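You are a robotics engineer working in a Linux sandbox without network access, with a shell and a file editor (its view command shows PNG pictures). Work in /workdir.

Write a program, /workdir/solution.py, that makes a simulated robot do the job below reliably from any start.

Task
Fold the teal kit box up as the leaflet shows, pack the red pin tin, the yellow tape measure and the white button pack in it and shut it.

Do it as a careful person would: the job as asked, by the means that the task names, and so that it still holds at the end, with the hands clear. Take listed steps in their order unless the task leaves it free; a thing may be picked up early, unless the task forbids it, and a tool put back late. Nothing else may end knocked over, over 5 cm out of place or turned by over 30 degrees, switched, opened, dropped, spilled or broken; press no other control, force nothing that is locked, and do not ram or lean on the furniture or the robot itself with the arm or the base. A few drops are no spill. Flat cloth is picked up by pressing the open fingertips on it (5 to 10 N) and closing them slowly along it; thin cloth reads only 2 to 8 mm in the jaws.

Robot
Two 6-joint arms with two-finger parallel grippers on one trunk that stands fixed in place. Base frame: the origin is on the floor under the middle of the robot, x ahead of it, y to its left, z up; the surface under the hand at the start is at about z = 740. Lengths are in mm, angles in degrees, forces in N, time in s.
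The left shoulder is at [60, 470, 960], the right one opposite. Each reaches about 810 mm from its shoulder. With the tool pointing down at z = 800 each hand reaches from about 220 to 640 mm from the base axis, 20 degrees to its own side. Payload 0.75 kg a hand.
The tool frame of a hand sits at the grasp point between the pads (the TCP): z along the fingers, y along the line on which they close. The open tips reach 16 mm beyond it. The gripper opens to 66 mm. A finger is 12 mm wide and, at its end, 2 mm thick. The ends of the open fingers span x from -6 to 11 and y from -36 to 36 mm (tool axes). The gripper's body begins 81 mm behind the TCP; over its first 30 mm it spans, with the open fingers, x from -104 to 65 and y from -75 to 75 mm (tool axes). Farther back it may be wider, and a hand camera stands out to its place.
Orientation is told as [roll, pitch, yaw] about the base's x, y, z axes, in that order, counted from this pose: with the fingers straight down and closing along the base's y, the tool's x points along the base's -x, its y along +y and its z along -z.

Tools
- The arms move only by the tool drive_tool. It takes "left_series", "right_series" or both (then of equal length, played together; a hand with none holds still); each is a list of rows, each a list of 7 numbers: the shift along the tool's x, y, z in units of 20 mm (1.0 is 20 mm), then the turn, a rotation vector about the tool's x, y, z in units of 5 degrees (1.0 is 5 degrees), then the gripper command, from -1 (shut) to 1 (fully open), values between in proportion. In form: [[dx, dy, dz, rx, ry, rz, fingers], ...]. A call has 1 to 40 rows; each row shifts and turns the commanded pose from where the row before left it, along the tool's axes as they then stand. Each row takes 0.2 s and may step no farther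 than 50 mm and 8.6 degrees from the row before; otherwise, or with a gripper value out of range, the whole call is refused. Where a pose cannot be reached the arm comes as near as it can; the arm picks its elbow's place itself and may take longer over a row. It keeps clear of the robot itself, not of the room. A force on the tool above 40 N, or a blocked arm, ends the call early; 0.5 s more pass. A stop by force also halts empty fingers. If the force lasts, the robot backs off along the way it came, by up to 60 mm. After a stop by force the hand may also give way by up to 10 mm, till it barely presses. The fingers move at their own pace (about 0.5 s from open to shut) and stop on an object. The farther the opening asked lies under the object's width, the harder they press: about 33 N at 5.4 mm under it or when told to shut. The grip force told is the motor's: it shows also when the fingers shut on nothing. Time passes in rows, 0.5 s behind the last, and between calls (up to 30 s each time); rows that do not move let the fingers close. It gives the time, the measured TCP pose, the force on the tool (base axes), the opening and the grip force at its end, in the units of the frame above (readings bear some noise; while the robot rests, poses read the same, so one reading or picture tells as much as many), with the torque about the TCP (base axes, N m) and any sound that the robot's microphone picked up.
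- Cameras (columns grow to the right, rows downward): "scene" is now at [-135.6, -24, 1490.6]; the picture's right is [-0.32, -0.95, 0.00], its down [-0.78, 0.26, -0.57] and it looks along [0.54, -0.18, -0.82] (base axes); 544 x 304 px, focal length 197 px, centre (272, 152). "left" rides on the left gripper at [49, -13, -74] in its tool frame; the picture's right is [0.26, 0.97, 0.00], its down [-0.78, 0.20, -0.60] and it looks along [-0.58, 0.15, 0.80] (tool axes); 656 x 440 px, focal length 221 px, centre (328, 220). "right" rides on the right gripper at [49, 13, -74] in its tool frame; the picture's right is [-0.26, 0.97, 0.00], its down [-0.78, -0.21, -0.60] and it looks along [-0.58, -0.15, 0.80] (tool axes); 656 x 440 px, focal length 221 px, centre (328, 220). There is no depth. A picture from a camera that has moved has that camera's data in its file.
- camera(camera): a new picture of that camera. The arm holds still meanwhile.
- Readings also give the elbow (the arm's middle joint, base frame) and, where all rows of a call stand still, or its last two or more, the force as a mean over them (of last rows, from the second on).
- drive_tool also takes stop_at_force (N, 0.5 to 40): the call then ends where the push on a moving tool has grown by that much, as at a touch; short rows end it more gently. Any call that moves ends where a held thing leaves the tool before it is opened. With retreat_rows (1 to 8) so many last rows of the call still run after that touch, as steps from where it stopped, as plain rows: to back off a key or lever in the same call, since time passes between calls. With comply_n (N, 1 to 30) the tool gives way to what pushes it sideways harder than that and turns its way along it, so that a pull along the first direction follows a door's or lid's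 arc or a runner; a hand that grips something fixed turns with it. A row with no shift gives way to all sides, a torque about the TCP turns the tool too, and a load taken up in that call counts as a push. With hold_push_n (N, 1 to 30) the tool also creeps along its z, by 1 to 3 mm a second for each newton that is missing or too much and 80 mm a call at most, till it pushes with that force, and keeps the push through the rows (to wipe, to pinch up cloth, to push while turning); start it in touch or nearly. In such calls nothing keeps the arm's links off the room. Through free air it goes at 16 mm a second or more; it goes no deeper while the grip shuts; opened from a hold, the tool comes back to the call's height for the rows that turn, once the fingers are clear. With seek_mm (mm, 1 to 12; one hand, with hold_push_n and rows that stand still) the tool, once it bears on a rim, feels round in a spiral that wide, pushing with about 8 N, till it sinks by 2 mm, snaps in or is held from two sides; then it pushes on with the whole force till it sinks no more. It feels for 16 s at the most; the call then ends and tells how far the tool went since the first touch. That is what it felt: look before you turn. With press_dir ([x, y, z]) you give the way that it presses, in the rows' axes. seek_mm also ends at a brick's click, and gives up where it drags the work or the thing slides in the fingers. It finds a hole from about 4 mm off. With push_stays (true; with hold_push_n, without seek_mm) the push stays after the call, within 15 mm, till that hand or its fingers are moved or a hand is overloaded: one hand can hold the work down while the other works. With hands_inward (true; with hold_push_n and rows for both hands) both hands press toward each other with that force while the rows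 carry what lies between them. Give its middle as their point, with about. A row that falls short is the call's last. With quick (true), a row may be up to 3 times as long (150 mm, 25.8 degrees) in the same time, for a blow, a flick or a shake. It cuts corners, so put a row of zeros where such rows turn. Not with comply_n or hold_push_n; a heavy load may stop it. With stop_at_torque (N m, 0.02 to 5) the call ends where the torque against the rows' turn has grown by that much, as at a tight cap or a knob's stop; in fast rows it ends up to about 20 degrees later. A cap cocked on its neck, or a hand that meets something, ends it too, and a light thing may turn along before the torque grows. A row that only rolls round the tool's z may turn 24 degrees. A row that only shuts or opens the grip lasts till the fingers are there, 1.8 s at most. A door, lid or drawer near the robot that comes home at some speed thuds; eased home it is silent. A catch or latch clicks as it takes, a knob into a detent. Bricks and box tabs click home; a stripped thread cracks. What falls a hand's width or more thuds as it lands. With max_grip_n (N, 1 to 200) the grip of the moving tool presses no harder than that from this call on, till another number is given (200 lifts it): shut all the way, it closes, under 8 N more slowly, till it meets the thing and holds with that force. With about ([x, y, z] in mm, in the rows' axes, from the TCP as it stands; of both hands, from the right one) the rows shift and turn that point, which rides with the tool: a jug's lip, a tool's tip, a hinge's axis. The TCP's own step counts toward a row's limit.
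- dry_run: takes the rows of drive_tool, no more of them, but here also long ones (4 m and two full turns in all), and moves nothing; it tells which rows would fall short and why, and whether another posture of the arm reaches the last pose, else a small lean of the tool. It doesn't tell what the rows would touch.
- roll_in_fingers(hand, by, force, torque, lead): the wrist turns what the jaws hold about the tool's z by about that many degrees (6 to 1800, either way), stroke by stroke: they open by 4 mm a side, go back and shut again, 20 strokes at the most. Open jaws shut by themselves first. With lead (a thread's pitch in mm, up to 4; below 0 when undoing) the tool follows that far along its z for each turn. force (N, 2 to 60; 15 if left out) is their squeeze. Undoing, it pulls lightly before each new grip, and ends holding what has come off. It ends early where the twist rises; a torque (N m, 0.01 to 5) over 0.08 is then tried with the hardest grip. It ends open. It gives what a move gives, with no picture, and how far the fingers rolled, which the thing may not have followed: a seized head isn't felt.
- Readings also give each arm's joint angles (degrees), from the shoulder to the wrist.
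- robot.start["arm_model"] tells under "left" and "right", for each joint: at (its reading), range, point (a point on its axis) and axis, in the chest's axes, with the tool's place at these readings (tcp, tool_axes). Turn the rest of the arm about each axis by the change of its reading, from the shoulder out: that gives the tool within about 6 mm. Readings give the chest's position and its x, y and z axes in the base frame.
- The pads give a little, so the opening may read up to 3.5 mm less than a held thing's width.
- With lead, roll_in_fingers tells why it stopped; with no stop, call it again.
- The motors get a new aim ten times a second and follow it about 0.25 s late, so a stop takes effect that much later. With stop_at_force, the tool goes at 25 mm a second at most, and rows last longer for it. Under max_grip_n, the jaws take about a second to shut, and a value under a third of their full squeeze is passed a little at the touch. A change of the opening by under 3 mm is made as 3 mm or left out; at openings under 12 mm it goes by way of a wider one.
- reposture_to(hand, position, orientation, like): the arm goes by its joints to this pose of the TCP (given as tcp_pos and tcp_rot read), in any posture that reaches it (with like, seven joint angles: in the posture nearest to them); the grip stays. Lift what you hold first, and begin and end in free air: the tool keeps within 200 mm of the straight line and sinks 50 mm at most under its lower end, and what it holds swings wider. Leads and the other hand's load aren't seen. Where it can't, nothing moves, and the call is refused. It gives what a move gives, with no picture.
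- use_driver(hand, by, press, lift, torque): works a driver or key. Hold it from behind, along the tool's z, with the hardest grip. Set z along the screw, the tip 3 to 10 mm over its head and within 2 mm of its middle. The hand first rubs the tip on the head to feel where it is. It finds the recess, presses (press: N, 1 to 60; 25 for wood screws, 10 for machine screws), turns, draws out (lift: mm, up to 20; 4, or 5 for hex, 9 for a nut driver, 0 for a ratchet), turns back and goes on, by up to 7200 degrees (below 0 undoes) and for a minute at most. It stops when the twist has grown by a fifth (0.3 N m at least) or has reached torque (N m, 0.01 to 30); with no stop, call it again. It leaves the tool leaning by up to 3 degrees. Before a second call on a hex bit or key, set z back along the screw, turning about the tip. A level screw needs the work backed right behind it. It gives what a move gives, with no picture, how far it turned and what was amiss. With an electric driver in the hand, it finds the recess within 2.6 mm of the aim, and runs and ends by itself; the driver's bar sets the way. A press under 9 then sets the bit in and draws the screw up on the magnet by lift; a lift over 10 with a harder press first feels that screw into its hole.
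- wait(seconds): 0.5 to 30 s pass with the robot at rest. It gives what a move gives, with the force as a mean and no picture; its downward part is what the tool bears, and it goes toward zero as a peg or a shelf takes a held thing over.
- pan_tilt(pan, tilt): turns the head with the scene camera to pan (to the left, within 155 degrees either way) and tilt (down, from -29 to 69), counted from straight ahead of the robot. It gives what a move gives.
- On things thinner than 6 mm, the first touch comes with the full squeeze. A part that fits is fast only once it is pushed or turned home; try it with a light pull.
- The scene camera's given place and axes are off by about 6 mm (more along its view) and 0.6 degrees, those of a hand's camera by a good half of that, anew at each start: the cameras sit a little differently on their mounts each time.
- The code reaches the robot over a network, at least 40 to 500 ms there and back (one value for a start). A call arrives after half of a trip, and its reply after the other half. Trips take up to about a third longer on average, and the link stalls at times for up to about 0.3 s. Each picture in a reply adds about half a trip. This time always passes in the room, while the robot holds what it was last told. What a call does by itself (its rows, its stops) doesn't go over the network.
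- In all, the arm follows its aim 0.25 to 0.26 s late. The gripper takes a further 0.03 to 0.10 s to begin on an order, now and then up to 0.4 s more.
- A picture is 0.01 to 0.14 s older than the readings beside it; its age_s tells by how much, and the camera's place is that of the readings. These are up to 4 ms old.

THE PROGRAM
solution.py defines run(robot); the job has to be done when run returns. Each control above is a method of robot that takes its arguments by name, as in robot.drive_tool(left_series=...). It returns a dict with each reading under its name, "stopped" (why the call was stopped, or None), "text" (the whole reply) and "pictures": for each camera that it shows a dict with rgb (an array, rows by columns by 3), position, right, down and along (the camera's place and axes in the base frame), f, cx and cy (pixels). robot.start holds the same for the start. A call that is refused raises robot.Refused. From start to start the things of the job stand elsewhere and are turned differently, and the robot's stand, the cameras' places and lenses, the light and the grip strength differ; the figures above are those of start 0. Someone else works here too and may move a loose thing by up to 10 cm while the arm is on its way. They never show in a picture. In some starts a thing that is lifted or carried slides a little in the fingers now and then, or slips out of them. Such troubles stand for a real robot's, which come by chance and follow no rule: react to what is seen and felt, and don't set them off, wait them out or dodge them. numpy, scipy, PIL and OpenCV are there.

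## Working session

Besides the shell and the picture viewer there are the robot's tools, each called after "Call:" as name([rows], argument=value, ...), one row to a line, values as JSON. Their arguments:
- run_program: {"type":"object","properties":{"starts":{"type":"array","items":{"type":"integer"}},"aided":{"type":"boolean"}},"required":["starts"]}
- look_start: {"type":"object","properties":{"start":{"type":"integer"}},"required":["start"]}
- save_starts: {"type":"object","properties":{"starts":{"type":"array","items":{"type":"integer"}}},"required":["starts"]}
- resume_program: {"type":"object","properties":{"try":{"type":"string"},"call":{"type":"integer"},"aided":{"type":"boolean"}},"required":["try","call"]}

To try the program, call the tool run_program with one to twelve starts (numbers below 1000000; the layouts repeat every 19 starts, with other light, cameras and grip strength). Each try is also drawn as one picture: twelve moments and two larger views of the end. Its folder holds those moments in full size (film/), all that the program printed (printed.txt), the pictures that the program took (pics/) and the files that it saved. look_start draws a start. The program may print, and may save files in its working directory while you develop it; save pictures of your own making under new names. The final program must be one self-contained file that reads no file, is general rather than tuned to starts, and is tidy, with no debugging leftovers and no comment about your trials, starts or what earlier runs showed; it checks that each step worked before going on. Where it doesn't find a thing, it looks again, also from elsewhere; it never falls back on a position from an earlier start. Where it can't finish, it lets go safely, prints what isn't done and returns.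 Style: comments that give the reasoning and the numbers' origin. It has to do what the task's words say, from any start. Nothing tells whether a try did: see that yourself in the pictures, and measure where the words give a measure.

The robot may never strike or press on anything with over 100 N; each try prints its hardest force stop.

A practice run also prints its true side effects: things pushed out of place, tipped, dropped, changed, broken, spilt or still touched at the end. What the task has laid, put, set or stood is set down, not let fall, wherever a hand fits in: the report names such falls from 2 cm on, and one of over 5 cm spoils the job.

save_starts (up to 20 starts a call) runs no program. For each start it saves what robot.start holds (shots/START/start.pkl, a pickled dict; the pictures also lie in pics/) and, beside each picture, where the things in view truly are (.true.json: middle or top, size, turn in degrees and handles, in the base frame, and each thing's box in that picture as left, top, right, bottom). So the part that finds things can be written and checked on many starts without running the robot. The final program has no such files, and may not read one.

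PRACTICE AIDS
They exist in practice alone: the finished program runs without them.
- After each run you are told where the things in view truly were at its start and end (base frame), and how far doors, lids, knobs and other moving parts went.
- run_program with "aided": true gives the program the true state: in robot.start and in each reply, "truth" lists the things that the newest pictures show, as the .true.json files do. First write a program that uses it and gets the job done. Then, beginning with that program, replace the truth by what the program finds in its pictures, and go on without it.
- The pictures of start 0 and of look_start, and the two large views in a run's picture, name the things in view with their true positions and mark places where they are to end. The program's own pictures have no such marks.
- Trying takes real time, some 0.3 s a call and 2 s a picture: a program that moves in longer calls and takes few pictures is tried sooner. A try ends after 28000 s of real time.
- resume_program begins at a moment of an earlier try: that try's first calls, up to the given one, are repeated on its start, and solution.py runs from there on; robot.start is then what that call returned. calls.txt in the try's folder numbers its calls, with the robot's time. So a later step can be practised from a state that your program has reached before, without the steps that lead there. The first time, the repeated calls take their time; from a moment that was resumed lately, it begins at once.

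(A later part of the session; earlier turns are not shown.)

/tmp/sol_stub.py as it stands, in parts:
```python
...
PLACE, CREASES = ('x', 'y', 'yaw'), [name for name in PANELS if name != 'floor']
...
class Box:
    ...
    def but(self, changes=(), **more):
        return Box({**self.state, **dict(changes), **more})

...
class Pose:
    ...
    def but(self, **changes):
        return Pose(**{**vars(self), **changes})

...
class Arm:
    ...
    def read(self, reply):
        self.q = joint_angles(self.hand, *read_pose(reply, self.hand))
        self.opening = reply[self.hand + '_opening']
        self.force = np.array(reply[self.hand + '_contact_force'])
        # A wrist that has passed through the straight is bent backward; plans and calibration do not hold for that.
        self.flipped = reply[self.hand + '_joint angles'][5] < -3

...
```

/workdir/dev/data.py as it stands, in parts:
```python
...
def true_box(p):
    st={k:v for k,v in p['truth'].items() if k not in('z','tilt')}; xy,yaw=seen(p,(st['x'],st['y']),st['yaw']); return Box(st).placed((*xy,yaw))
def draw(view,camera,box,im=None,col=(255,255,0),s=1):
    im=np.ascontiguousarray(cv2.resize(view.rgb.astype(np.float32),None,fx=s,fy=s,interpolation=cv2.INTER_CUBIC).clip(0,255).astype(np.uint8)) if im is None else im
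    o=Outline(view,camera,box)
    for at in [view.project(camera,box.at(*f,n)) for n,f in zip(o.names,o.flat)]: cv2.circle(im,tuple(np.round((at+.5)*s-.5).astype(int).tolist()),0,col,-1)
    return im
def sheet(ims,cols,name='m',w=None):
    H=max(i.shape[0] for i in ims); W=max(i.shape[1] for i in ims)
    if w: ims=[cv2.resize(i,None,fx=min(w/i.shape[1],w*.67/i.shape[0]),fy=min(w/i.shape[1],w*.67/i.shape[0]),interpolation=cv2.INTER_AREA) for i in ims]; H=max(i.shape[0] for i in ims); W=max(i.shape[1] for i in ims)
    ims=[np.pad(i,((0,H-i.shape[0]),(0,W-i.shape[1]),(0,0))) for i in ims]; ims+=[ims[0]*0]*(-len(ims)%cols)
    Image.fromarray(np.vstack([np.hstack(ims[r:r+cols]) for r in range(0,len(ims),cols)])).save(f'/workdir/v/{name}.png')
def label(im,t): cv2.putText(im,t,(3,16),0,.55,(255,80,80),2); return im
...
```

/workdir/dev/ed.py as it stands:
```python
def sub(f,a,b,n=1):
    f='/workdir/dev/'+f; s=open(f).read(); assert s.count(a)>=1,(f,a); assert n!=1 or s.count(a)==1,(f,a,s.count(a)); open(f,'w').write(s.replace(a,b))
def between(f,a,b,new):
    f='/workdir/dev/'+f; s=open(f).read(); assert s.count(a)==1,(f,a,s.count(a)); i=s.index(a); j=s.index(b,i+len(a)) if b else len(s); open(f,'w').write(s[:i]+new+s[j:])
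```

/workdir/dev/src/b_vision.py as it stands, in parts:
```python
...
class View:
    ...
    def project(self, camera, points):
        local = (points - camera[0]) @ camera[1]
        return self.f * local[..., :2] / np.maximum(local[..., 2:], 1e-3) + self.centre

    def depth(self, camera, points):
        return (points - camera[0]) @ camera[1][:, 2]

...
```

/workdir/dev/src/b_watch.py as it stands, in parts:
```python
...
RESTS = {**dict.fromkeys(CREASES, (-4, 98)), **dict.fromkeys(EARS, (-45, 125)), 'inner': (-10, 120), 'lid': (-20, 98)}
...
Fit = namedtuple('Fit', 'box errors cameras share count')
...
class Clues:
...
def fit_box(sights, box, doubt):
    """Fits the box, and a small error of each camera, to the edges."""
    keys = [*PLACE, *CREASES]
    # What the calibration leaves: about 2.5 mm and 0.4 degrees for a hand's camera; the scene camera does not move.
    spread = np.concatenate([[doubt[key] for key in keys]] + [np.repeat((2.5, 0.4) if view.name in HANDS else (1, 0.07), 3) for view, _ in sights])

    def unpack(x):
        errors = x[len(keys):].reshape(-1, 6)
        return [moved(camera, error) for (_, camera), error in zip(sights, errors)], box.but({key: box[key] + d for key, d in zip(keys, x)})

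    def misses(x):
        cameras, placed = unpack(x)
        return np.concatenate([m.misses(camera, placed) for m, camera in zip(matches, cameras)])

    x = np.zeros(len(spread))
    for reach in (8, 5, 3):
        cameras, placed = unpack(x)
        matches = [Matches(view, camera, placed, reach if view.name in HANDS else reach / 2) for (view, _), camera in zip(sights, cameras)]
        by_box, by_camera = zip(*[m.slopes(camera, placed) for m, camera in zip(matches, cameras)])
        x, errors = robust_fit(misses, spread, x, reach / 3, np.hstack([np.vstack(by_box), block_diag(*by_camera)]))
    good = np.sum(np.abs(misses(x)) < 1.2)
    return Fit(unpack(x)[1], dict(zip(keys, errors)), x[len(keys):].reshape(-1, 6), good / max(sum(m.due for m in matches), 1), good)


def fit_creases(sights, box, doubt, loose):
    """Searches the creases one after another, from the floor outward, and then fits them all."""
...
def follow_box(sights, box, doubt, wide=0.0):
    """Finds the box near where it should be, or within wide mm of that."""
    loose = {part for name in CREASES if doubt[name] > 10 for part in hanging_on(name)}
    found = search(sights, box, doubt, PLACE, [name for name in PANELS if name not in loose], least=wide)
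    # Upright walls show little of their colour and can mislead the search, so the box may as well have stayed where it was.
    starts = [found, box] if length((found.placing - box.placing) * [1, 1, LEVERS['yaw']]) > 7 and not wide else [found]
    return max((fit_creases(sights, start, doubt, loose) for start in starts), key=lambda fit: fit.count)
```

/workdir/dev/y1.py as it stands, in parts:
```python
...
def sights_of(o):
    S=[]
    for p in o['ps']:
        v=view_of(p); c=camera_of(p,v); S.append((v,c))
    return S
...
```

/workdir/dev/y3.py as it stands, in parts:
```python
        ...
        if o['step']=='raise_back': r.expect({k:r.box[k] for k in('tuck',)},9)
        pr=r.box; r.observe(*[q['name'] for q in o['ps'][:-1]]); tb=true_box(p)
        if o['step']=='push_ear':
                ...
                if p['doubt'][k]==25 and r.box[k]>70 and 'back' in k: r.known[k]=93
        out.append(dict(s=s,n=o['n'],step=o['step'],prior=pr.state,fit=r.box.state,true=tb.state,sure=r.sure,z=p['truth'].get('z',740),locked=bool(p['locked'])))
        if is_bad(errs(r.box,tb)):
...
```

View /workdir/v/m.png

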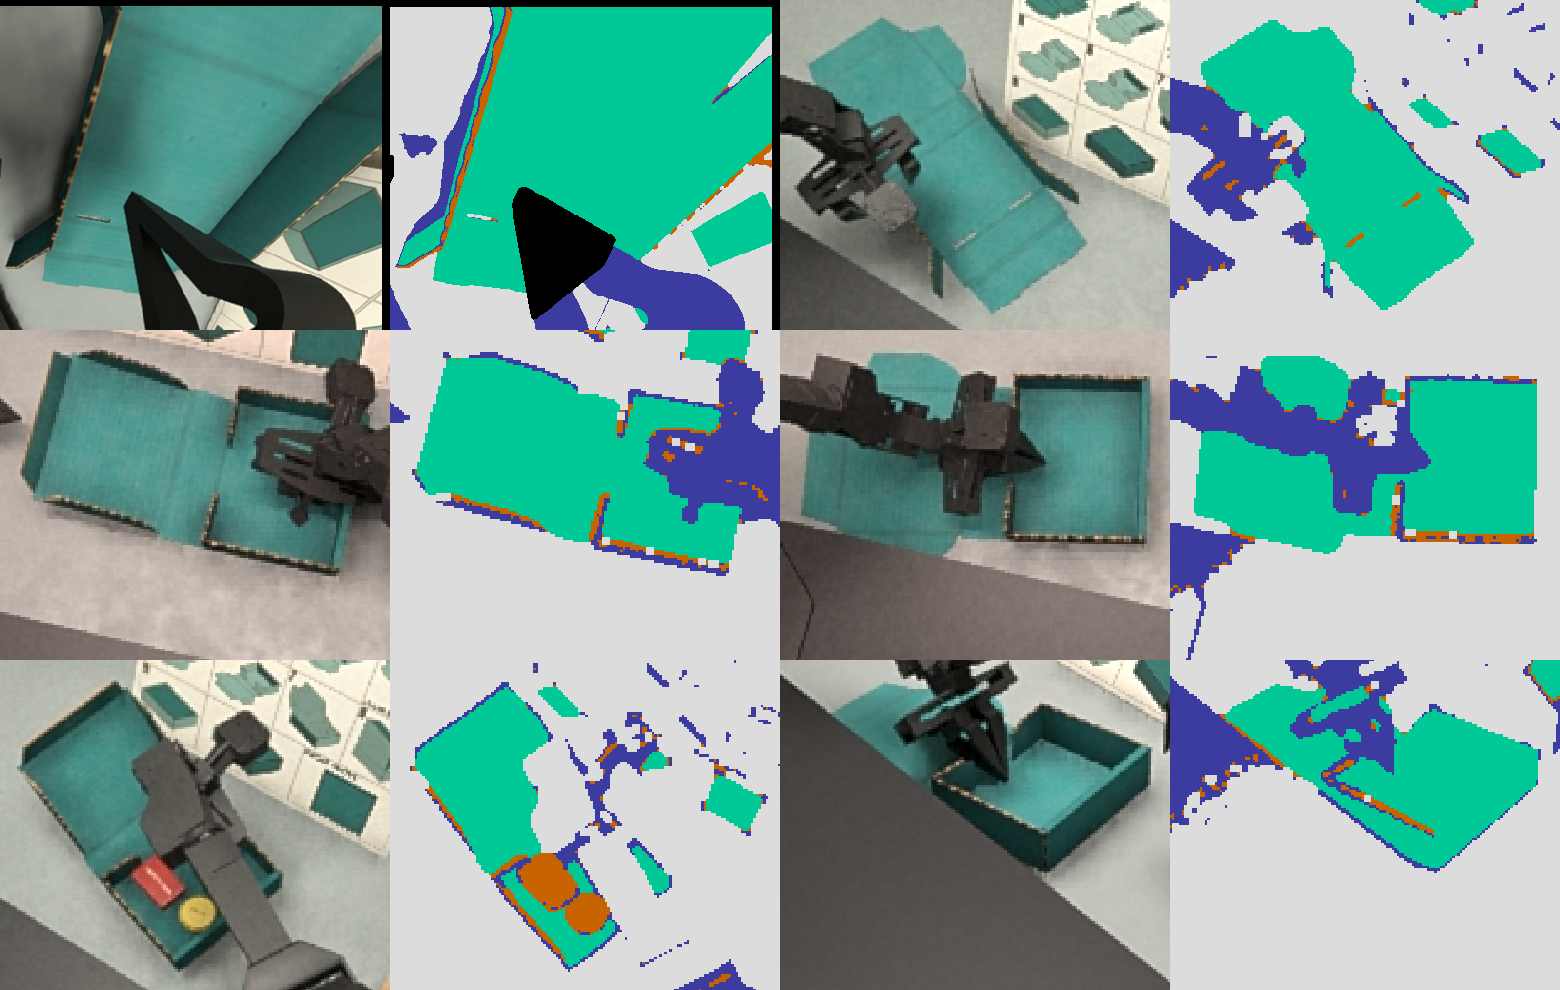

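```bash
cd /workdir/dev; python3 - <<'EOF'
exec(open('/workdir/dev/ed.py').read())
sub('src/b_watch.py',"""    return max((fit_creases(sights, start, doubt, loose) for start in starts), key=lambda fit: fit.count)
""","""    fits = [fit_creases(sights, start, doubt, loose) for start in starts]
    # Most often a step leaves the creases just as it should, which a search among half hidden panels may miss.
    if loose:
        fits += [fit_box(sights, start, {**doubt, **{name: min(doubt[name], TT) for name in CREASES}}) for start in starts]
    DBG.append(fits)
    return max(fits, key=lambda fit: fit.count * (1 + WW - WW / max(fit.share, 0.01)))
TT, WW, DBG = 4, 0.4, []
""")
sub('src/b_watch.py',"""    return Fit(unpack(x)[1], dict(zip(keys, errors)),""","""    fitted = unpack(x)[1]
    return Fit(fitted.but({name: np.clip(fitted[name], *RESTS[name]) for name in CREASES}), dict(zip(keys, errors)),""")
s=open('y3.py').read()
s=s.replace("sure=r.sure,","sure=r.sure,cands=[(f.box.state,f.count,f.share) for fs in DBG for f in fs],").replace("pr=r.box; r.observe","DBG.clear(); pr=r.box; r.observe")
open('y3.py','w').write(s)
s=open('y4.py').read()
s+="""            if b and len(o.get('cands',[]))>1: print('          ',*[f"[{c} {sh:.2f} "+' '.join(f"{st[k]:.0f}" for k in (('front','top','inner') if set(b)&{'front','top','inner'} else b))+']' for st,c,sh in o['cands']])
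"""
open('y4.py','w').write(s)
EOF
export OMP_NUM_THREADS=1 OPENBLAS_NUM_THREADS=1; time (python3 y3.py D1 'pass' 66 46 38 41 43 45 & python3 y3.py D2 'pass' 51 49 53 56 58 67; wait); python3 y4.py v D
```

```text
D 992 979 bad 52 unsure 0
   open 853 fr 0.1/3.4 to -0.0/6.1 in -0.1/5.6 ba 0.0/0.3 li 0.0/0.3 tu -0.0/0.4 F -0.1/1.6 Ff -0.3/1.8 Fb -0.2/1.7 Fw -0.2/0.8 N -0.0/1.4 Nf -0.1/2.6 Nb -0.1/1.6 Nw -0.1/0.7 x 0.8/3.6 y -0.1/1.5 yaw 0.2/0.7
   locked 126 fr 0.2/0.9 to -0.5/1.7 in -0.1/2.0 ba 0.1/1.3 li 0.2/0.9 tu -0.3/2.1 F 0.1/0.4 Ff -0.3/0.6 Fb 0.7/3.5 Fw -0.1/1.8 N -0.3/0.9 Nf -0.3/0.3 Nb -0.4/1.6 Nw -0.1/3.9 x 1.3/2.2 y 0.5/2.2 yaw -0.1/0.5
     66 441 leave_front  fr 90>73/89
           [840 0.90 85 98 87] [902 0.89 73 93 95] [843 0.91 85 98 90] [835 0.91 85 98 90]
     46 366 back_off  x 321>330/322
           [395 0.74 330] [398 0.74 330] [378 0.70 331] [377 0.70 331]
     46 371 hover  fr 97>98/49 to 1>1/44 in 9>9/-1
           [274 0.65 93 -4 -10] [232 0.47 96 1 5] [286 0.72 98 1 9] [239 0.48 96 -0 8]
     46 509 roll_front  x 309>332/318 y 122>149/139 yaw 4>2/8
           [182 0.55 332 149 2] [198 0.46 309 111 8] [199 0.41 332 154 2] [172 0.49 315 133 8] [223 0.56 321 144 8] [183 0.66 323 144 9]
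     46 952 push_shut  tu 89>56/85
           [716 0.88 56] [650 0.87 89]
     38 513 slide  fr 91>92/52 in -6>-5/-1
           [272 0.53 92 34 -3] [272 0.46 87 18 2] [272 0.54 92 32 -5] [264 0.44 88 25 -7] [334 0.68 66 33 -5] [272 0.57 94 32 -5]
     38 581 slide  to 89>84/55 in 6>5/1
           [374 0.64 41 36 7] [309 0.59 43 78 39] [382 0.69 38 84 5] [293 0.62 39 85 6]
     38 625 slide  to 89>87/55 in 6>6/1
           [295 0.59 33 89 7] [297 0.62 38 87 6]
     38 673 slide  fr 47>48/16 in 39>35/2 y 154>306/327
           [70 0.11 47 85 39] [15 0.02 45 83 39] [213 0.35 48 58 35]
     43 120 stroke  x 315>313/302
           [215 0.45 314] [217 0.54 313] [216 0.45 314] [211 0.45 314]
     43 191 stroke  Nb 0>0/-34
           [399 0.93 0] [315 0.84 0]
     43 426 back_off  to 67>62/93
     43 438 back_off  in 28>28/2
     45 263 stroke  Nb -0>1/-26
           [373 0.83 1] [310 0.76 -0]
     45 956 slide  Nf -35>-35/-4
     51 76 stroke  Ff -0>19/-10
           [340 0.81 19] [265 0.70 6]
     51 377 slide  to 95>98/58 in 45>45/1
           [367 0.61 47 98 45] [365 0.61 50 98 43]
     51 434 slide  in 38>38/2
     51 846 push_shut  tu 89>65/87
           [766 0.85 65] [731 0.86 89]
     49 203 stroke  Nb -0>1/-36
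           [408 0.81 2] [440 0.86 1] [334 0.83 3] [336 0.84 -2]
     49 417 back_off  in 40>39/10
           [479 0.60 67 70 43] [466 0.63 49 54 39]
     53 453 back_off  to 55>29/58
           [637 0.83 4 29 29] [332 0.41 21 59 48] [531 0.63 48 51 37] [335 0.40 41 57 43]
     53 637 roll_front  fr 90>37/-0 to 76>21/58 in 103>74/1 Ff 90>90/-5 Nf 90>90/-29 y 116>128/161
           [322 0.59 37 21 74] [289 0.57 57 56 120] [208 0.38 90 76 103] [198 0.31 92 76 103]
     56 716 back_off  to 55>87/155
           [367 0.73 4 87 87] [156 0.33 73 98 52] [239 0.54 50 54 39] [182 0.39 51 58 43]
     56 729 back_off  to 155>98/154 in 23>22/25
           [443 0.81 -0 98 51] [439 0.78 -0 98 47] [463 0.81 3 98 22] [466 0.81 3 98 22]
     56 743 back_off  to 154>98/154 in 25>28/25
     56 756 back_off  to 154>98/154 in 25>25/25
     56 770 back_off  to 154>97/154 in 25>30/25
     56 783 back_off  to 154>98/154 in 25>27/25
     56 797 back_off  to 154>98/154 in 25>27/25
     56 810 back_off  to 154>98/154 in 25>23/25
           [351 0.64 -2 98 25] [502 0.83 3 98 23]
     56 824 back_off  to 154>98/154 in 25>22/25
           [364 0.67 4 98 28] [473 0.81 4 98 22]
     56 837 back_off  to 154>98/154 in 25>25/25
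     56 851 back_off  to 154>98/154 in 25>24/25
     56 864 back_off  to 154>98/154 in 25>25/25
     56 878 back_off  to 154>98/154 in 25>27/25
     67 115 stroke  Fb 0>-45/0
           [256 0.72 -45] [163 0.55 0]
     67 435 slide  Fb 93>93/51
           [57 0.16 93] [44 0.13 93] [297 0.68 93]
     67 501 roll_front  fr 90>98/19 in 103>74/10 Ff 90>96/-12 Nf 90>92/-17 x 335>353/328 y 150>117/161
           [436 0.64 98 98 74] [364 0.67 30 80 120] [340 0.58 98 77 105] [244 0.45 76 75 103]
     67 562 roll_front  to 55>56/94
           [397 0.70 44 54 2] [82 0.17 -4 -1 25] [428 0.75 52 56 41] [80 0.13 52 55 40]
     67 567 leave_front  in 41>43/10
     67 596 roll_front  fr 90>65/14 to 76>39/94 in 103>87/10 Ff 90>84/-10 Nf 90>92/-17
           [348 0.63 65 39 87] [291 0.48 98 81 106] [310 0.58 68 74 104] [234 0.42 92 75 103]
     67 656 roll_front  to 55>64/94 in 40>120/9
           [441 0.86 49 64 120] [356 0.77 49 56 40] [409 0.78 50 55 40] [407 0.80 50 55 40]
     67 689 roll_front  to 55>51/89
           [409 0.87 53 51 37] [391 0.85 54 48 33] [409 0.87 52 54 40] [390 0.86 52 54 40]
     67 703 look_around  in 31>35/10
           [756 0.84 51 98 35] [756 0.84 51 98 35] [715 0.85 51 68 31] [714 0.84 51 68 31]
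     67 723 back_off  x 354>292/280
           [402 0.59 292] [57 0.07 356]
     67 736 back_off  x 280>287/277
           [375 0.56 293] [370 0.58 287]
     67 741 slide  x 277>288/277
           [243 0.43 293] [237 0.45 288] [258 0.47 293]
     67 749 back_off  x 277>289/279
           [302 0.55 289] [282 0.53 289]
     67 754 slide  x 279>288/279
           [307 0.52 288] [196 0.32 292]
     67 932 lift  x 273>289/280
           [511 0.71 289] [461 0.63 289] [445 0.64 289] [431 0.60 288]
     67 949 slide  x 288>288/280
real	3m58.340s
user	7m9.952s
sys	0m13.418s
```

```bash
cd /workdir/dev; for s in 66 46 51; do echo == $s; grep -n -i -B1 -A1 'click' /workdir/runs/059_start$s/log.txt | cut -c1-230; done; sed -n 1,141p src/b_x_things.py
```

```text
== 66
453-  423 pinch_front r [-23 -61  10] e[-6.   4.8  0.5] F[ 7 13 -2] o9 g32 | x=339 y=113 z=742 to=73.4 in=106.9 F=88.5 Fb=95.6
454:   ! 424 ['heard: click, click']
455-  424 pinch_front r [-27 -63   8] e[-4.5 -1.3 -1.6] F[ 0 -7 10] o9 g12 | x=337 y=111 yaw=5 z=741 to=79.7 in=100.7
== 46
576-  534 pinch_front r [ 21 -65  21] e[ 6.1  4.4 -0.9] F[-3 -5 -4] o9 g25 | x=319 y=143 yaw=10 z=742 fr=90.1 to=71.8 in=108.4
577:   ! 535 ['heard: click, click']
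578-  535 pinch_front r [ 27 -62  20] e[ 6.1  3.  -1.2] F[-6 -9  6] o11 g12 | x=323 y=146 yaw=12 z=741 to=79.4 in=101
== 51
518-  475 pinch_front r [ -5 -64  10] e[ 2.8  0.6 -1. ] F[ 5  9 -4] o9 g33 | y=153 F=88.4 N=88.4 in=108.1 fr=90.3 to=72.1
519:   ! 476 ['heard: click, click']
520-  476 pinch_front r [ -5 -64   9] e[-0.2 -0.3 -1.1] F[-4 -9 14] o10 g10 | in=100.7 to=79.7


# ---------------------------------------------------------------------------------------------
# The other things on the table. Each has a known outline, which is slid over the pictures till
# its colour is on the inner side of that outline and not on the outer one.
# ---------------------------------------------------------------------------------------------
# Length, width and height (mm), in the order of packing.
TIN, TAPE, PACK = SIZES = {'red pin tin': (66, 44, 20), 'yellow tape measure': (50, 50, 19), 'white button pack': (70, 46, 21)}
BOARD_TOP = TABLE + 9


def rectangle(long, wide):
    return np.array([(-1, -1), (1, -1), (1, 1), (-1, 1)]) * [long / 2, wide / 2]


def plan_of(name):
    long, wide, _ = SIZES[name]
    return rectangle(long, wide) if long > wide else (wide / 2 - 0.5) * np.array([(cos(a), sin(a)) for a in range(0, 360, 24)])


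def ramp(values, low, high):
    return np.clip((values - low) / (high - low), 0, 1)


def likeness(view, name, on_card=False):
    """How much each pixel looks like a thing; nan where the robot or the card hides what is there."""
    red, green, blue = cv2.split(view.rgb.astype(np.float32) + 8)
    grey = ramp(np.min([red, green, blue], 0) / np.max([red, green, blue], 0), 0.5, 0.78)
    # In wood, green lies midway between red and blue; in the tin it is level with blue, even where its gloss turns it pink.
    image = {TIN: lambda: ramp((red + blue - 2 * green) / red, 0.03, 0.2),
             TAPE: lambda: ramp((np.minimum(red, green) - blue) / np.maximum(red, green), 0.34, 0.56),
             # White has no colour, even in the shade. Against the grey table only its step in brightness tells it.
             PACK: lambda: grey * np.minimum(red, blue) / 45 if on_card else grey / 2 + np.log(np.minimum(red, blue)) / 0.3,
             'board': lambda: ramp(1 - blue / red, 0.2, 0.42),
             'leaflet': lambda: ramp((green + blue) / red, 2.4, 3.0)}[name]()
    hidden = (UNSEEN, DARK) if name != PACK or on_card else (UNSEEN, DARK, TEAL)
    return np.where(np.isin(view.kind, hidden if name in (PACK, 'board') else UNSEEN), np.nan, image)


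def locate(sights, images, shape, level, middle, spans, steps):
    """Searches placings (x, y, yaw) about a middle, on ever finer grids. A shape is the points of its edges, their outward
    directions, and which of them show only from their outer side; level(placings) is the height of its foot, or nan.
    Gives the best placing, and the share of its edges that the best of the pictures bears out."""
    points, outward, sided = shape
    spans, steps = vec(*spans), vec(*steps)

    def shares(placings):
        R = np.swapaxes(rot(Z, placings[:, 2]), -1, -2)
        at, out = np.c_[placings[:, :2], level(placings)][:, None] + points @ R, outward @ R
        for (view, camera), image in zip(sights, images):
            # An edge is blurred over about 3 px.
            blur = np.maximum(1.5 * view.depth(camera, at)[..., None] / view.f, 0.7 * steps[0])
            inner, outer = (view.sample(image, view.project(camera, at + side * blur * out), np.nan) for side in (-1, 1))
            shown = ~sided | (np.sum((camera[0] - at) * out, -1) > 0)
            yield np.nansum(np.clip(inner - outer, -1, 1) * shown, 1) / np.sum(~sided)

    while True:
        axes = [centre + np.arange(-n, n + 1) * step for centre, n, step in zip(middle, np.ceil(spans / steps), steps)]
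        placings = np.stack(np.meshgrid(*axes), -1).reshape(-1, 3)
        placings = placings[np.isfinite(level(placings))]
        scores = np.concatenate([sum(shares(some)) for some in np.array_split(placings, len(placings) // 2000 + 1)])
        middle = placings[scores.argmax()]
        if steps[0] < 0.6:
            return middle, max(shares(middle[None]))[0]
        spans, steps = np.minimum(spans, 1.5 * steps), steps / 2.5


def on_table(placings):
    return np.full(len(placings), TABLE)


class Leaflet:
    """It stands on a foot line 420 mm long, is 265 mm high and leans back by 30 degrees."""
    # Its two large, dark drawings, as (leftward from the middle, up the sheet).
    DRAWINGS = ([(-165, 15), (-87, 15), (-87, 84), (-165, 84)], [(14, 17), (80, 47), (81, 67), (39, 91), (-28, 68), (-27, 43)])
    SHEET = np.array([Y, vec(sin(30), 0, cos(30)), 0 * Z])

    def __init__(self, foot, yaw):
        self.foot, self.R = vec(foot[0], foot[1], TABLE), rot(Z, yaw)

    @classmethod
    def find(cls, sights, box):
        """It faces the robot from beyond the blank."""
        points, outward = (np.vstack(part) @ cls.SHEET for part in zip(*(along_outline(drawing, 28, 0) for drawing in cls.DRAWINGS)))
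        placing, share = locate(sights, [likeness(view, 'leaflet') for view, _ in sights], (points, outward, np.zeros(len(points), bool)),
                                on_table, (box['x'] + 230, box['y'] + 50, 0), (140, 200, 24), (14, 14, 8))
        return cls(placing, placing[2]) if share > 0.4 else None

    def gap(self, points, beside=0.0):
        local = (points - self.foot) @ self.R
        local[..., 0] = local[..., 0] * cos(30) - local[..., 2] * sin(30)
        return block_gap(local, vec(0, -210 - beside, -50), vec(400, 210 + beside, 265 + beside)) - 4

    def blank_out(self, view, camera):
        """Its drawings are teal as well; patches of teal that lie wholly on it are not to be taken for the box."""
        corners = self.foot + np.array([(y, up, 0) for y in (-210, 210) for up in (0, 306)]) @ self.SHEET @ self.R.T
        sheet = cv2.fillConvexPoly(np.zeros_like(view.kind), shape_in(view, camera, corners), 1)
        count, patches = cv2.connectedComponents(np.uint8(view.kind == TEAL), connectivity=4)
        on, off = (np.bincount(patches[sheet == side], minlength=count) for side in (1, 0))
        view.kind[(patches > 0) & (on > 20 * off)[patches]] = DARK


class Board:
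    """The notions board, 100 by 270 mm, taken as high as the things on it."""

    def __init__(self, centre, yaw):
        self.centre, self.R = vec(centre[0], centre[1], TABLE), rot(Z, yaw)

    @classmethod
    def find(cls, sights):
        points, outward = along_outline(rectangle(100, 270), 30, 6)
        placing, share = locate(sights, [likeness(view, 'board') for view, _ in sights], (points, outward, np.zeros(len(points), bool)),
                                on_table, (450, -240, 0), (210, 240, 90), (15, 15, 10))
        return cls(placing, placing[2]) if share > 0.35 else None

    def gap(self, points):
        return block_gap((points - self.centre) @ self.R, vec(-50, -135, -50), vec(50, 135, 31))


class Thing:
    """A thing to be packed: the middle of its underside, and the direction of its length."""

    def __init__(self, name, foot, yaw):
        self.name, self.foot, self.yaw = name, np.array(foot, float), yaw
        self.length, self.width, self.height = SIZES[name]

    @classmethod
    def find(cls, name, sights, level, middle, spans, on_card=False):
        """Looks for it within spans of a placing. Gives it, and how well it shows."""
        long, wide, high = SIZES[name]
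        # The edges are rounded off by about 2 mm.
        (top, outward), (foot, _) = (along_outline(plan_of(name), 12, height) for height in (high - 2, 2))
        shape = (np.vstack([top, foot]), np.vstack([outward, outward]), np.arange(2 * len(top)) >= len(top))
        placing, share = locate(sights, [likeness(view, name, on_card) for view, _ in sights], shape, level, middle,
                                (*spans[:2], spans[2] * (long > wide)), (9, 9, 22.5))
        return cls(name, (*placing[:2], level(placing[None])[0]), placing[2]), share

    def grip(self, heading, tilt, opening, lean=0.0):
        """The hand across its width, tilted along its length and leaning sideways, the tips 4 mm over its foot."""
        R = rot(rot(Z, heading) @ X, lean) @ aim(heading, 90 - tilt)
        return Pose(self.foot + (10 + abs(lean) / 4) * Z + 6 * R[:, 2], R, opening)
```

```bash
cd /workdir/dev; python3 -c "
exec(open('/workdir/dev/y2.py').read())
ims=[]
for k,i in (((46,68),1),((43,120),1),((43,120),0),((67,932),1),((67,932),0),((51,481),1),((66,177),1),((38,513),1),((58,next(o['n'] for o in O if o['s']==58)),-1)):
    o=IDX[k]; v,c=sights_of(o)[i]; im=v.rgb.copy()
    for x,z,col in ((178,833,(255,0,0)),):
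        P=np.array([(x,y,z) for y in range(-700,701,10)]); P=P[v.depth(c,P)>30]
        for q in v.project(c,P): cv2.circle(im,tuple(np.round(q).astype(int).tolist()),0,col,-1)
    im=draw(v,c,true_box(o['ps'][-1]),im)
    ims.append(label(cv2.resize(im,(544,int(544*im.shape[0]/im.shape[1])),interpolation=cv2.INTER_AREA),str(k)))
sheet(ims,3)
"
```

```text
(no output)
```

View /workdir/v/m.png

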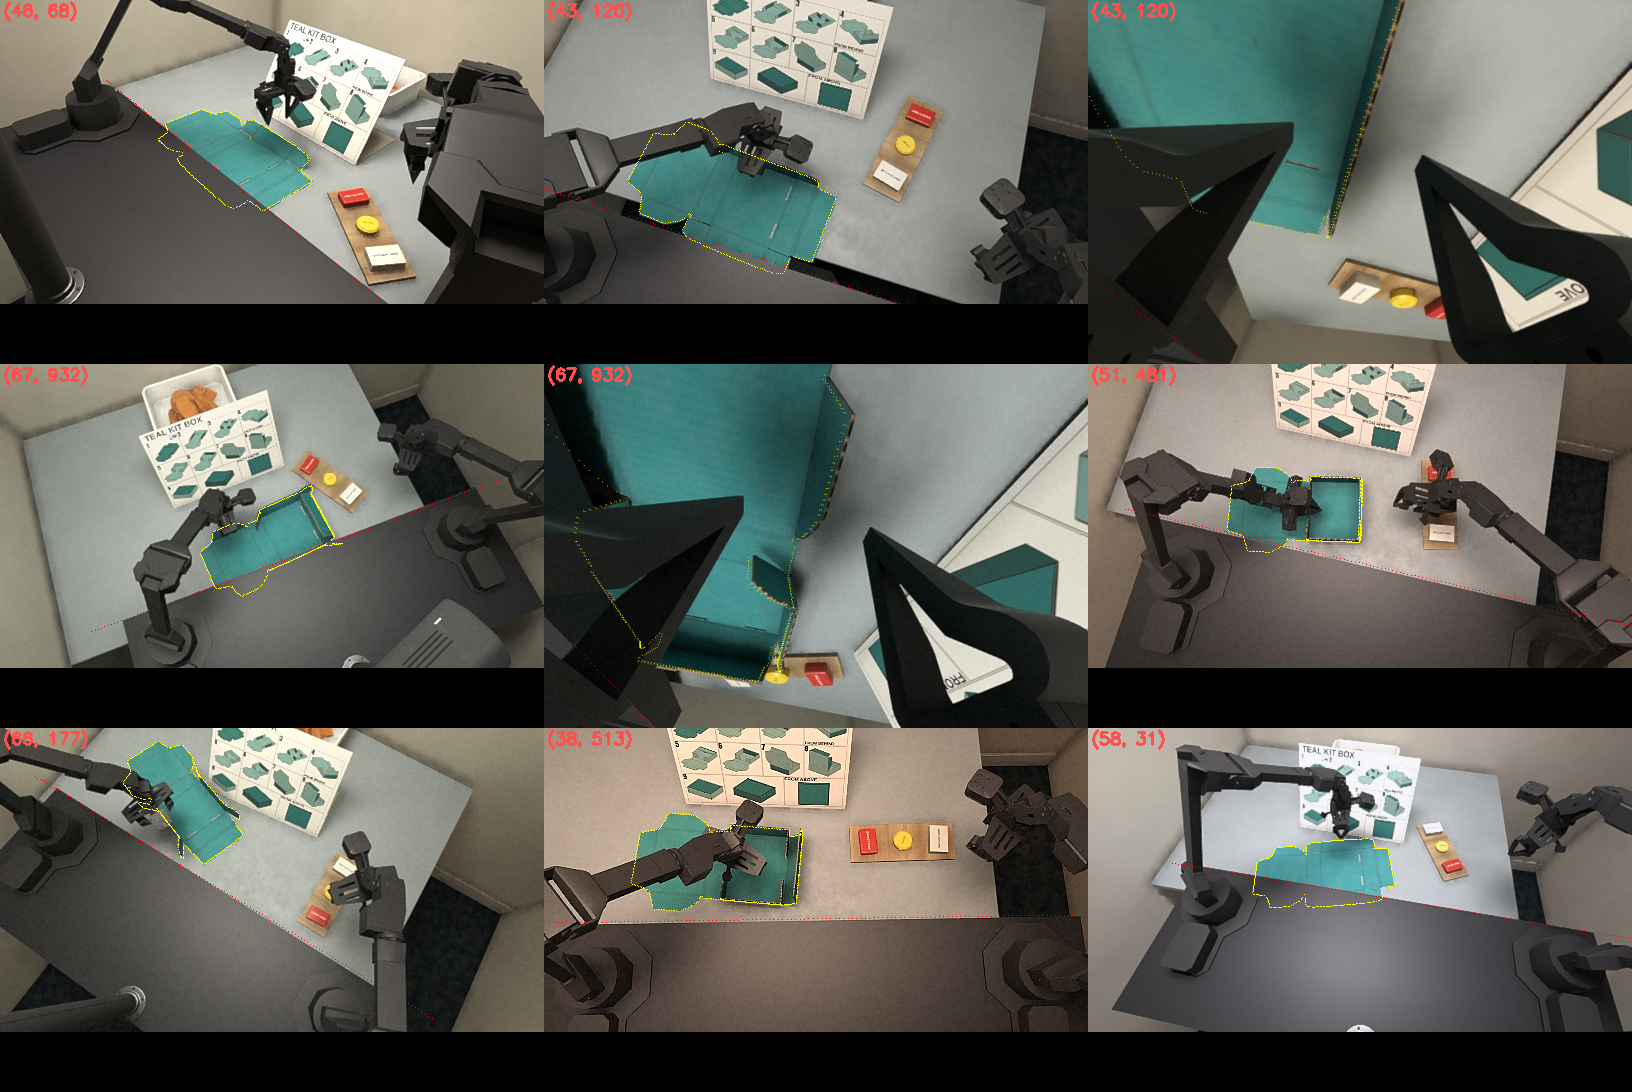

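```bash
cd /workdir/dev; ./sec 059_start66 'raise_back' 75 170 | cut -c1-190; for s in 46 51; do grep -A22 -m1 '>raise_back' /workdir/runs/059_start$s/log.txt | grep 'lift_lid\|->' | cut -c1-190; done
```

```text
>raise_back near wing
 771 go r [-1 8 12] e[-0.8 -0.3 -1.4] F[0 0 2] o0 g0 | 
 772 press r [0 10 4] e[-0.2 2.1 1.4] F[-1 -3 22] o0 g0 | y=22 z=741
 773 lift_lid l [-86 195 53] e[-1.9 0.6 0.8] F[1 0 4] o28 g0 | 
 774 lift_lid l [-85 195 52] e[-0.8 0 -0.5] F[1 0 2] o28 g0 | 
 775 lift_lid l [-84 193 21] e[-0.4 -1.4 0.1] F[0 0 3] o28 g0 | 
 776 lift_lid l [-85 193 21] e[-0.8 -2 0] F[2 0 2] o2 g33 | Nw=90.6
 777 lift_lid l [-80 167 79] e[3.8 -0.9 0.4] F[-5 2 -6] o2 g15 | x=334 y=23 yaw=-14 ba=32.3 Nw=89.3
 778 lift_lid l [-80 115 113] e[3.6 -1.1 -1.8] F[-5 7 -9] o3 g16 | z=742 ba=65 li=-1.7
 779 lift_lid l [-78 168 136] e[1.1 2.3 4.5] F[0 0 -3] o30 g0 | x=335 z=741 ba=20.6
 780 go l [-3 281 77] e[-3 -8.8 -3] F[-4 0 4] o0 g0 | ba=12.6 tu=67
 -> 783 lr 0.53/364 0.10/74 [6 2.8 -2.3] [0.9 -1.1 -0.6] x=335 y=23 yaw=-14 fr=89.4 N=90.2 Nf=89.6 to=91.2 in=88 ba=12.5 Nb=93.3 F=89.3 Ff=89.6 Fb=91.8 Fw=93.8 li=-1.8 tu
 784 let_go r [-1 10 83] e[-0.6 0.9 -0.7] F[0 0 -4] o0 g0 | x=334 y=21 z=742 tu=65.5
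 785 raise_back r [0 -172 130] e[0.5 2.6 5.1] F[1 6 -2] o66 g0 | 
 -> 788 lr 0.58/519 [5.1 4.6 -2.7] [1.6 1.1 0.1] x=334 y=21 yaw=-14 fr=89.4 N=90.2 Nf=89.6 to=91.2 in=88 ba=13 Nb=93.3 F=89.3 Ff=89.6 Fb=91.8 Fw=93.8 li=-1.9 tu=65.3 Nw=8
 margin back_step 12.0
 margin Packer 12.0
 margin Packer 12.0
 margin Packer 11.3
 margin shut_step 0.3
 margin back_step 12.0
 789 go l [-79 192 121] e[6.3 2.6 5.7] F[1 -1 3] o28 g0 | z=741 ba=15.6 tu=60.1
 790 go r [1 6 79] e[0.9 -2.2 -4.2] F[-2 -8 1] o33 g0 | 
 -> 793 lr 0.68/567 [2.8 3.1 -1.6] [2.3 0.4 -0.6] x=334 y=21 yaw=-14 fr=89.4 N=90.2 Nf=89.6 to=91.2 in=88 ba=15.6 Nb=93.3 F=89.3 Ff=89.6 Fb=91.8 Fw=93.8 li=-1.9 tu=60.1 N
 HELP ['far back ear']
 margin back_step 11.9
 margin Packer 12.0
 margin Packer 12.0
 margin Packer 12.0
 margin shut_step 2.4
 margin back_step 11.9
>raise_back near wing
 794 go r [2 6 13] e[1.7 -1.7 -0.1] F[0 2 2] o0 g0 | 
 795 go r [0 7 12] e[-0.5 -0.9 -0.9] F[-1 -2 4] o0 g0 | 
 796 press r [1 9 3] e[0.6 1.4 0.3] F[-1 -2 19] o0 g0 | 
 797 lift_lid l [-80 185 87] e[4.7 -1.1 2.7] F[-3 4 0] o28 g0 | 
 798 lift_lid l [-83 184 85] e[1.4 -1.9 0.6] F[-4 1 0] o28 g0 | 
 799 lift_lid l [-83 185 84] e[1.7 -0.6 -0] F[4 -1 -1] o28 g0 | 
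 800 lift_lid l [-82 184 55] e[3 -2.1 2.4] F[1 -1 2] o28 g0 | 
 801 lift_lid l [-85 187 52] e[-0.1 1.2 -0.5] F[0 0 3] o2 g14 | 
 802 lift_lid l [-82 162 89] e[2.5 1.6 0.6] F[-6 2 -4] o2 g14 | x=335 y=22 ba=39.2 li=-3.7
 803 lift_lid l [-82 124 113] e[3 0.6 -0.1] F[-5 6 -7] o3 g16 | ba=60.9 Nw=88.6
 804 lift_lid l [-82 181 128] e[-0.8 1.6 0.9] F[0 -1 -4] o30 g0 | ba=22.5 li=-2.2 Nw=89.7
 805 go l [-5 283 66] e[-5 -11.9 -2.6] F[-4 -1 4] o0 g16 | 
 -> 808 lr 0.58/366 [5 3.3 -2.8] [0.4 -0.2 -0] x=335 y=22 yaw=-14 fr=89.4 N=90.2 Nf=89.6 to=91.2 in=88 ba=22.5 Nb=93.3 F=89.3 Ff=89.6 Fb=91.8 Fw=93.8 li=-2.2 tu=60 Nw=89.
 809 raise_back l [-6 253 56] e[-5.6 0.2 0.1] F[-2 10 3] o0 g16 | y=21 yaw=-15
 810 raise_back l [-3 253 55] e[-3.1 0.2 -0.7] F[0 9 -2] o0 g16 | x=336
 811 raise_back l [-1 253 55] e[-0.8 0.1 -0.4] F[-5 7 0] o0 g16 | yaw=-16
 812 raise_back l [-4 182 130] e[-3.7 -6.9 0.7] F[5 0 -5] o0 g16 | x=337 y=20 yaw=-17 ba=50.7 li=4.8
 813 raise_back l [-2 96 172] e[-1.8 2.4 2.5] F[0 0 -3] o0 g16 | ba=79.8 li=8.5
 814 raise_back l [2 22 154] e[2.2 5.9 0.9] F[-8 8 4] o0 g16 | ba=90.6 li=29 tu=53.3
 815 raise_back l [-4 246 120] e[-1.3 -10.8 -6.1] F[-5 -1 2] o0 g16 | ba=39.2 li=10.2
 816 let_go r [-2 7 82] e[0.2 1 -2.2] F[0 0 -4] o0 g0 | y=21
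 817 raise_back r [0 -173 129] e[-0.5 2.2 3.8] F[1 5 -2] o66 g0 | 
 -> 820 lr 0.68/583 [5.6 5 -1.5] [1.3 0.7 1.7] x=337 y=21 yaw=-17 fr=89.4 N=90.2 Nf=89.6 to=91.2 in=88 ba=38.9 Nb=93.3 F=89.3 Ff=89.6 Fb=91.8 Fw=93.8 li=10.1 tu=53.2 Nw=8
CHECKPOINT stand_back call 820 t 1603.2 x=337 y=21 yaw=-17 fr=89.4 N=90.2 Nf=89.6 to=91.2 in=88 ba=38.9 Nb=93.3 F=89.3 Ff=89.6 Fb=91.8 Fw=93.8 li=10.1 tu=53.2 Nw=89.7
 821 go l [-148 478 250] e[5.8 6.1 -10.4] F[3 3 1] o64 g0 | 
>bring red pin tin
 margin Packer 12.0
 822 go r [32 -337 106] e[0.2 2.1 2.4] F[3 4 -1] o66 g0 | 
 thing red pin tin True [278.0, -313.0, 759.0] -87.0 0 err [0.6 -0.6 0 -0.3]
 824 reach_for r [31 -340 48] e[-1.7 0.7 -1.4] F[0 1 3] o66 g0 | 
 825 reach_for r [33 -340 50] e[0.1 1.2 0.5] F[3 3 -2] o66 g0 | 
 thing red pin tin True [278.0, -313.0, 759.0] -87.0 0 err [0.6 -0 0 -0.3]
 827 bring r [33 -341 42] e[0.7 -0.3 -1.2] F[1 0 3] o66 g0 | 
 828 bring r [32 -340 13] e[-0.4 0.9 0.2] F[2 2 2] o66 g0 | 
 829 bring r [30 -341 13] e[-2.1 -0.3 -0.6] F[-1 -1 3] o44 g10 | 
 830 bring r [33 -343 97] e[0.2 -2 -0.6] F[0 1 -6] o44 g10 | 
 831 go r [-31 29 87] e[1.9 -0.9 -4.5] F[-1 -12 -1] o44 g10 | 
 -> 833 r 0.64/443 [3.8 0.6 -1.9] x=337 y=21 yaw=-17 fr=89.4 N=90.2 Nf=89.6 to=91.2 in=88 ba=38.9 Nb=93.3 F=89.3 Ff=89.6 Fb=91.8 Fw=93.8 li=10.1 tu=53.2 Nw=89.7 ERR tu 65
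>slid
<slid [0 0 0] cpu 0.1
 835 set_down r [-29 29 61] e[3.9 -1.6 -4.4] F[0 2 2] o44 g10 | 
 836 set_down r [-31 27 60] e[2.5 -3.3 -4.5] F[0 -4 -2] o44 g9 | 
 837 set_down r [-34 30 61] e[-0.8 -0.7 -3.6] F[1 8 -3] o44 g10 | 
  795 lift_lid l [-85 197  52] e[-2.1  2.2 -1.2] F[0 1 2] o28 g0 | 
  796 lift_lid l [-83 196  52] e[ 0.   0.7 -0.7] F[-4  3  1] o28 g0 | 
  797 lift_lid l [-83 194  21] e[-0.3 -1.1 -0.5] F[ 0 -1  2] o28 g0 | 
  798 lift_lid l [-83 194  23] e[-0.3 -0.4  1.6] F[1 0 0] o2 g15 | x=390 Nw=91.3
  799 lift_lid l [-82 168  78] e[ 0.6 -0.8  0.2] F[-4  4 -4] o2 g15 | ba=30.3 Nw=89.3
  800 lift_lid l [-82 116 112] e[ 1.1 -0.8 -2.5] F[-2  7 -5] o2 g16 | y=58 ba=60.5 li=1
  801 lift_lid l [-82 166 133] e[-0.3 -1.3  3.1] F[ 0  0 -4] o30 g0 | ba=19.4 li=-0.5
   -> 805 lr 0.73/435  [ 2.1  2.3 -2.1] [-0.2 -0.5  0.3] x=390 y=58 yaw=2 fr=89.4 to=91.7 in=87.5 Ff=89.6 F=89.4 N=89.4 ba=19.4 Fb=93.5 Nb=93.7 Nw=89.5 Fw=92.6 tu=64.6 Nf=89.6 ERR in 94/88 N
  705 lift_lid l [-83 195  56] e[0.2 0.2 0.5] F[1 0 3] o28 g0 | 
  706 lift_lid l [-83 194  24] e[-0.5 -0.7  0.3] F[ 1 -2  3] o28 g0 | 
  707 lift_lid l [-82 196  23] e[ 0.6  0.7 -0.7] F[1 0 0] o2 g33 | Nw=89
  708 lift_lid l [-81 172  76] e[ 1.8  2.9 -2.3] F[-4  2 -4] o2 g14 | y=66 ba=28.3 li=1.2
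  709 lift_lid l [-81 123 112] e[ 2.1  2.4 -2. ] F[-4  8 -4] o2 g14 | ba=58.5 Nw=90.6
  710 lift_lid l [-82 176 129] e[-1.1 -1.8  2.6] F[ 0  0 -4] o30 g0 | ba=18.6 li=-0.5
   -> 714 lr 0.60/309  [ 0.   0.2 -0.7] [1.1 0.  2.8] x=392 y=66 yaw=1 ba=18.6 F=89.2 N=89.2 in=88.8 Fb=92.2 fr=89.4 Nb=91.4 to=90.4 Ff=89.6 Nf=89.6 Nw=89.9 Fw=92.4 tu=62.1 ERR ba 25/19 li -
   -> 724 lr 0.62/541  [-0.7  1.3 -4.2] [-2.2 -2.6 -0.7] x=393 y=65 ba=39 F=89.2 N=89.2 in=88.8 Fb=92.2 fr=89.4 Nb=91.4 to=90.4 li=10.1 Ff=89.6 Nf=89.6 Nw=89.9 Fw=92.4 tu=51.2 ERR tu 60/51 F
```

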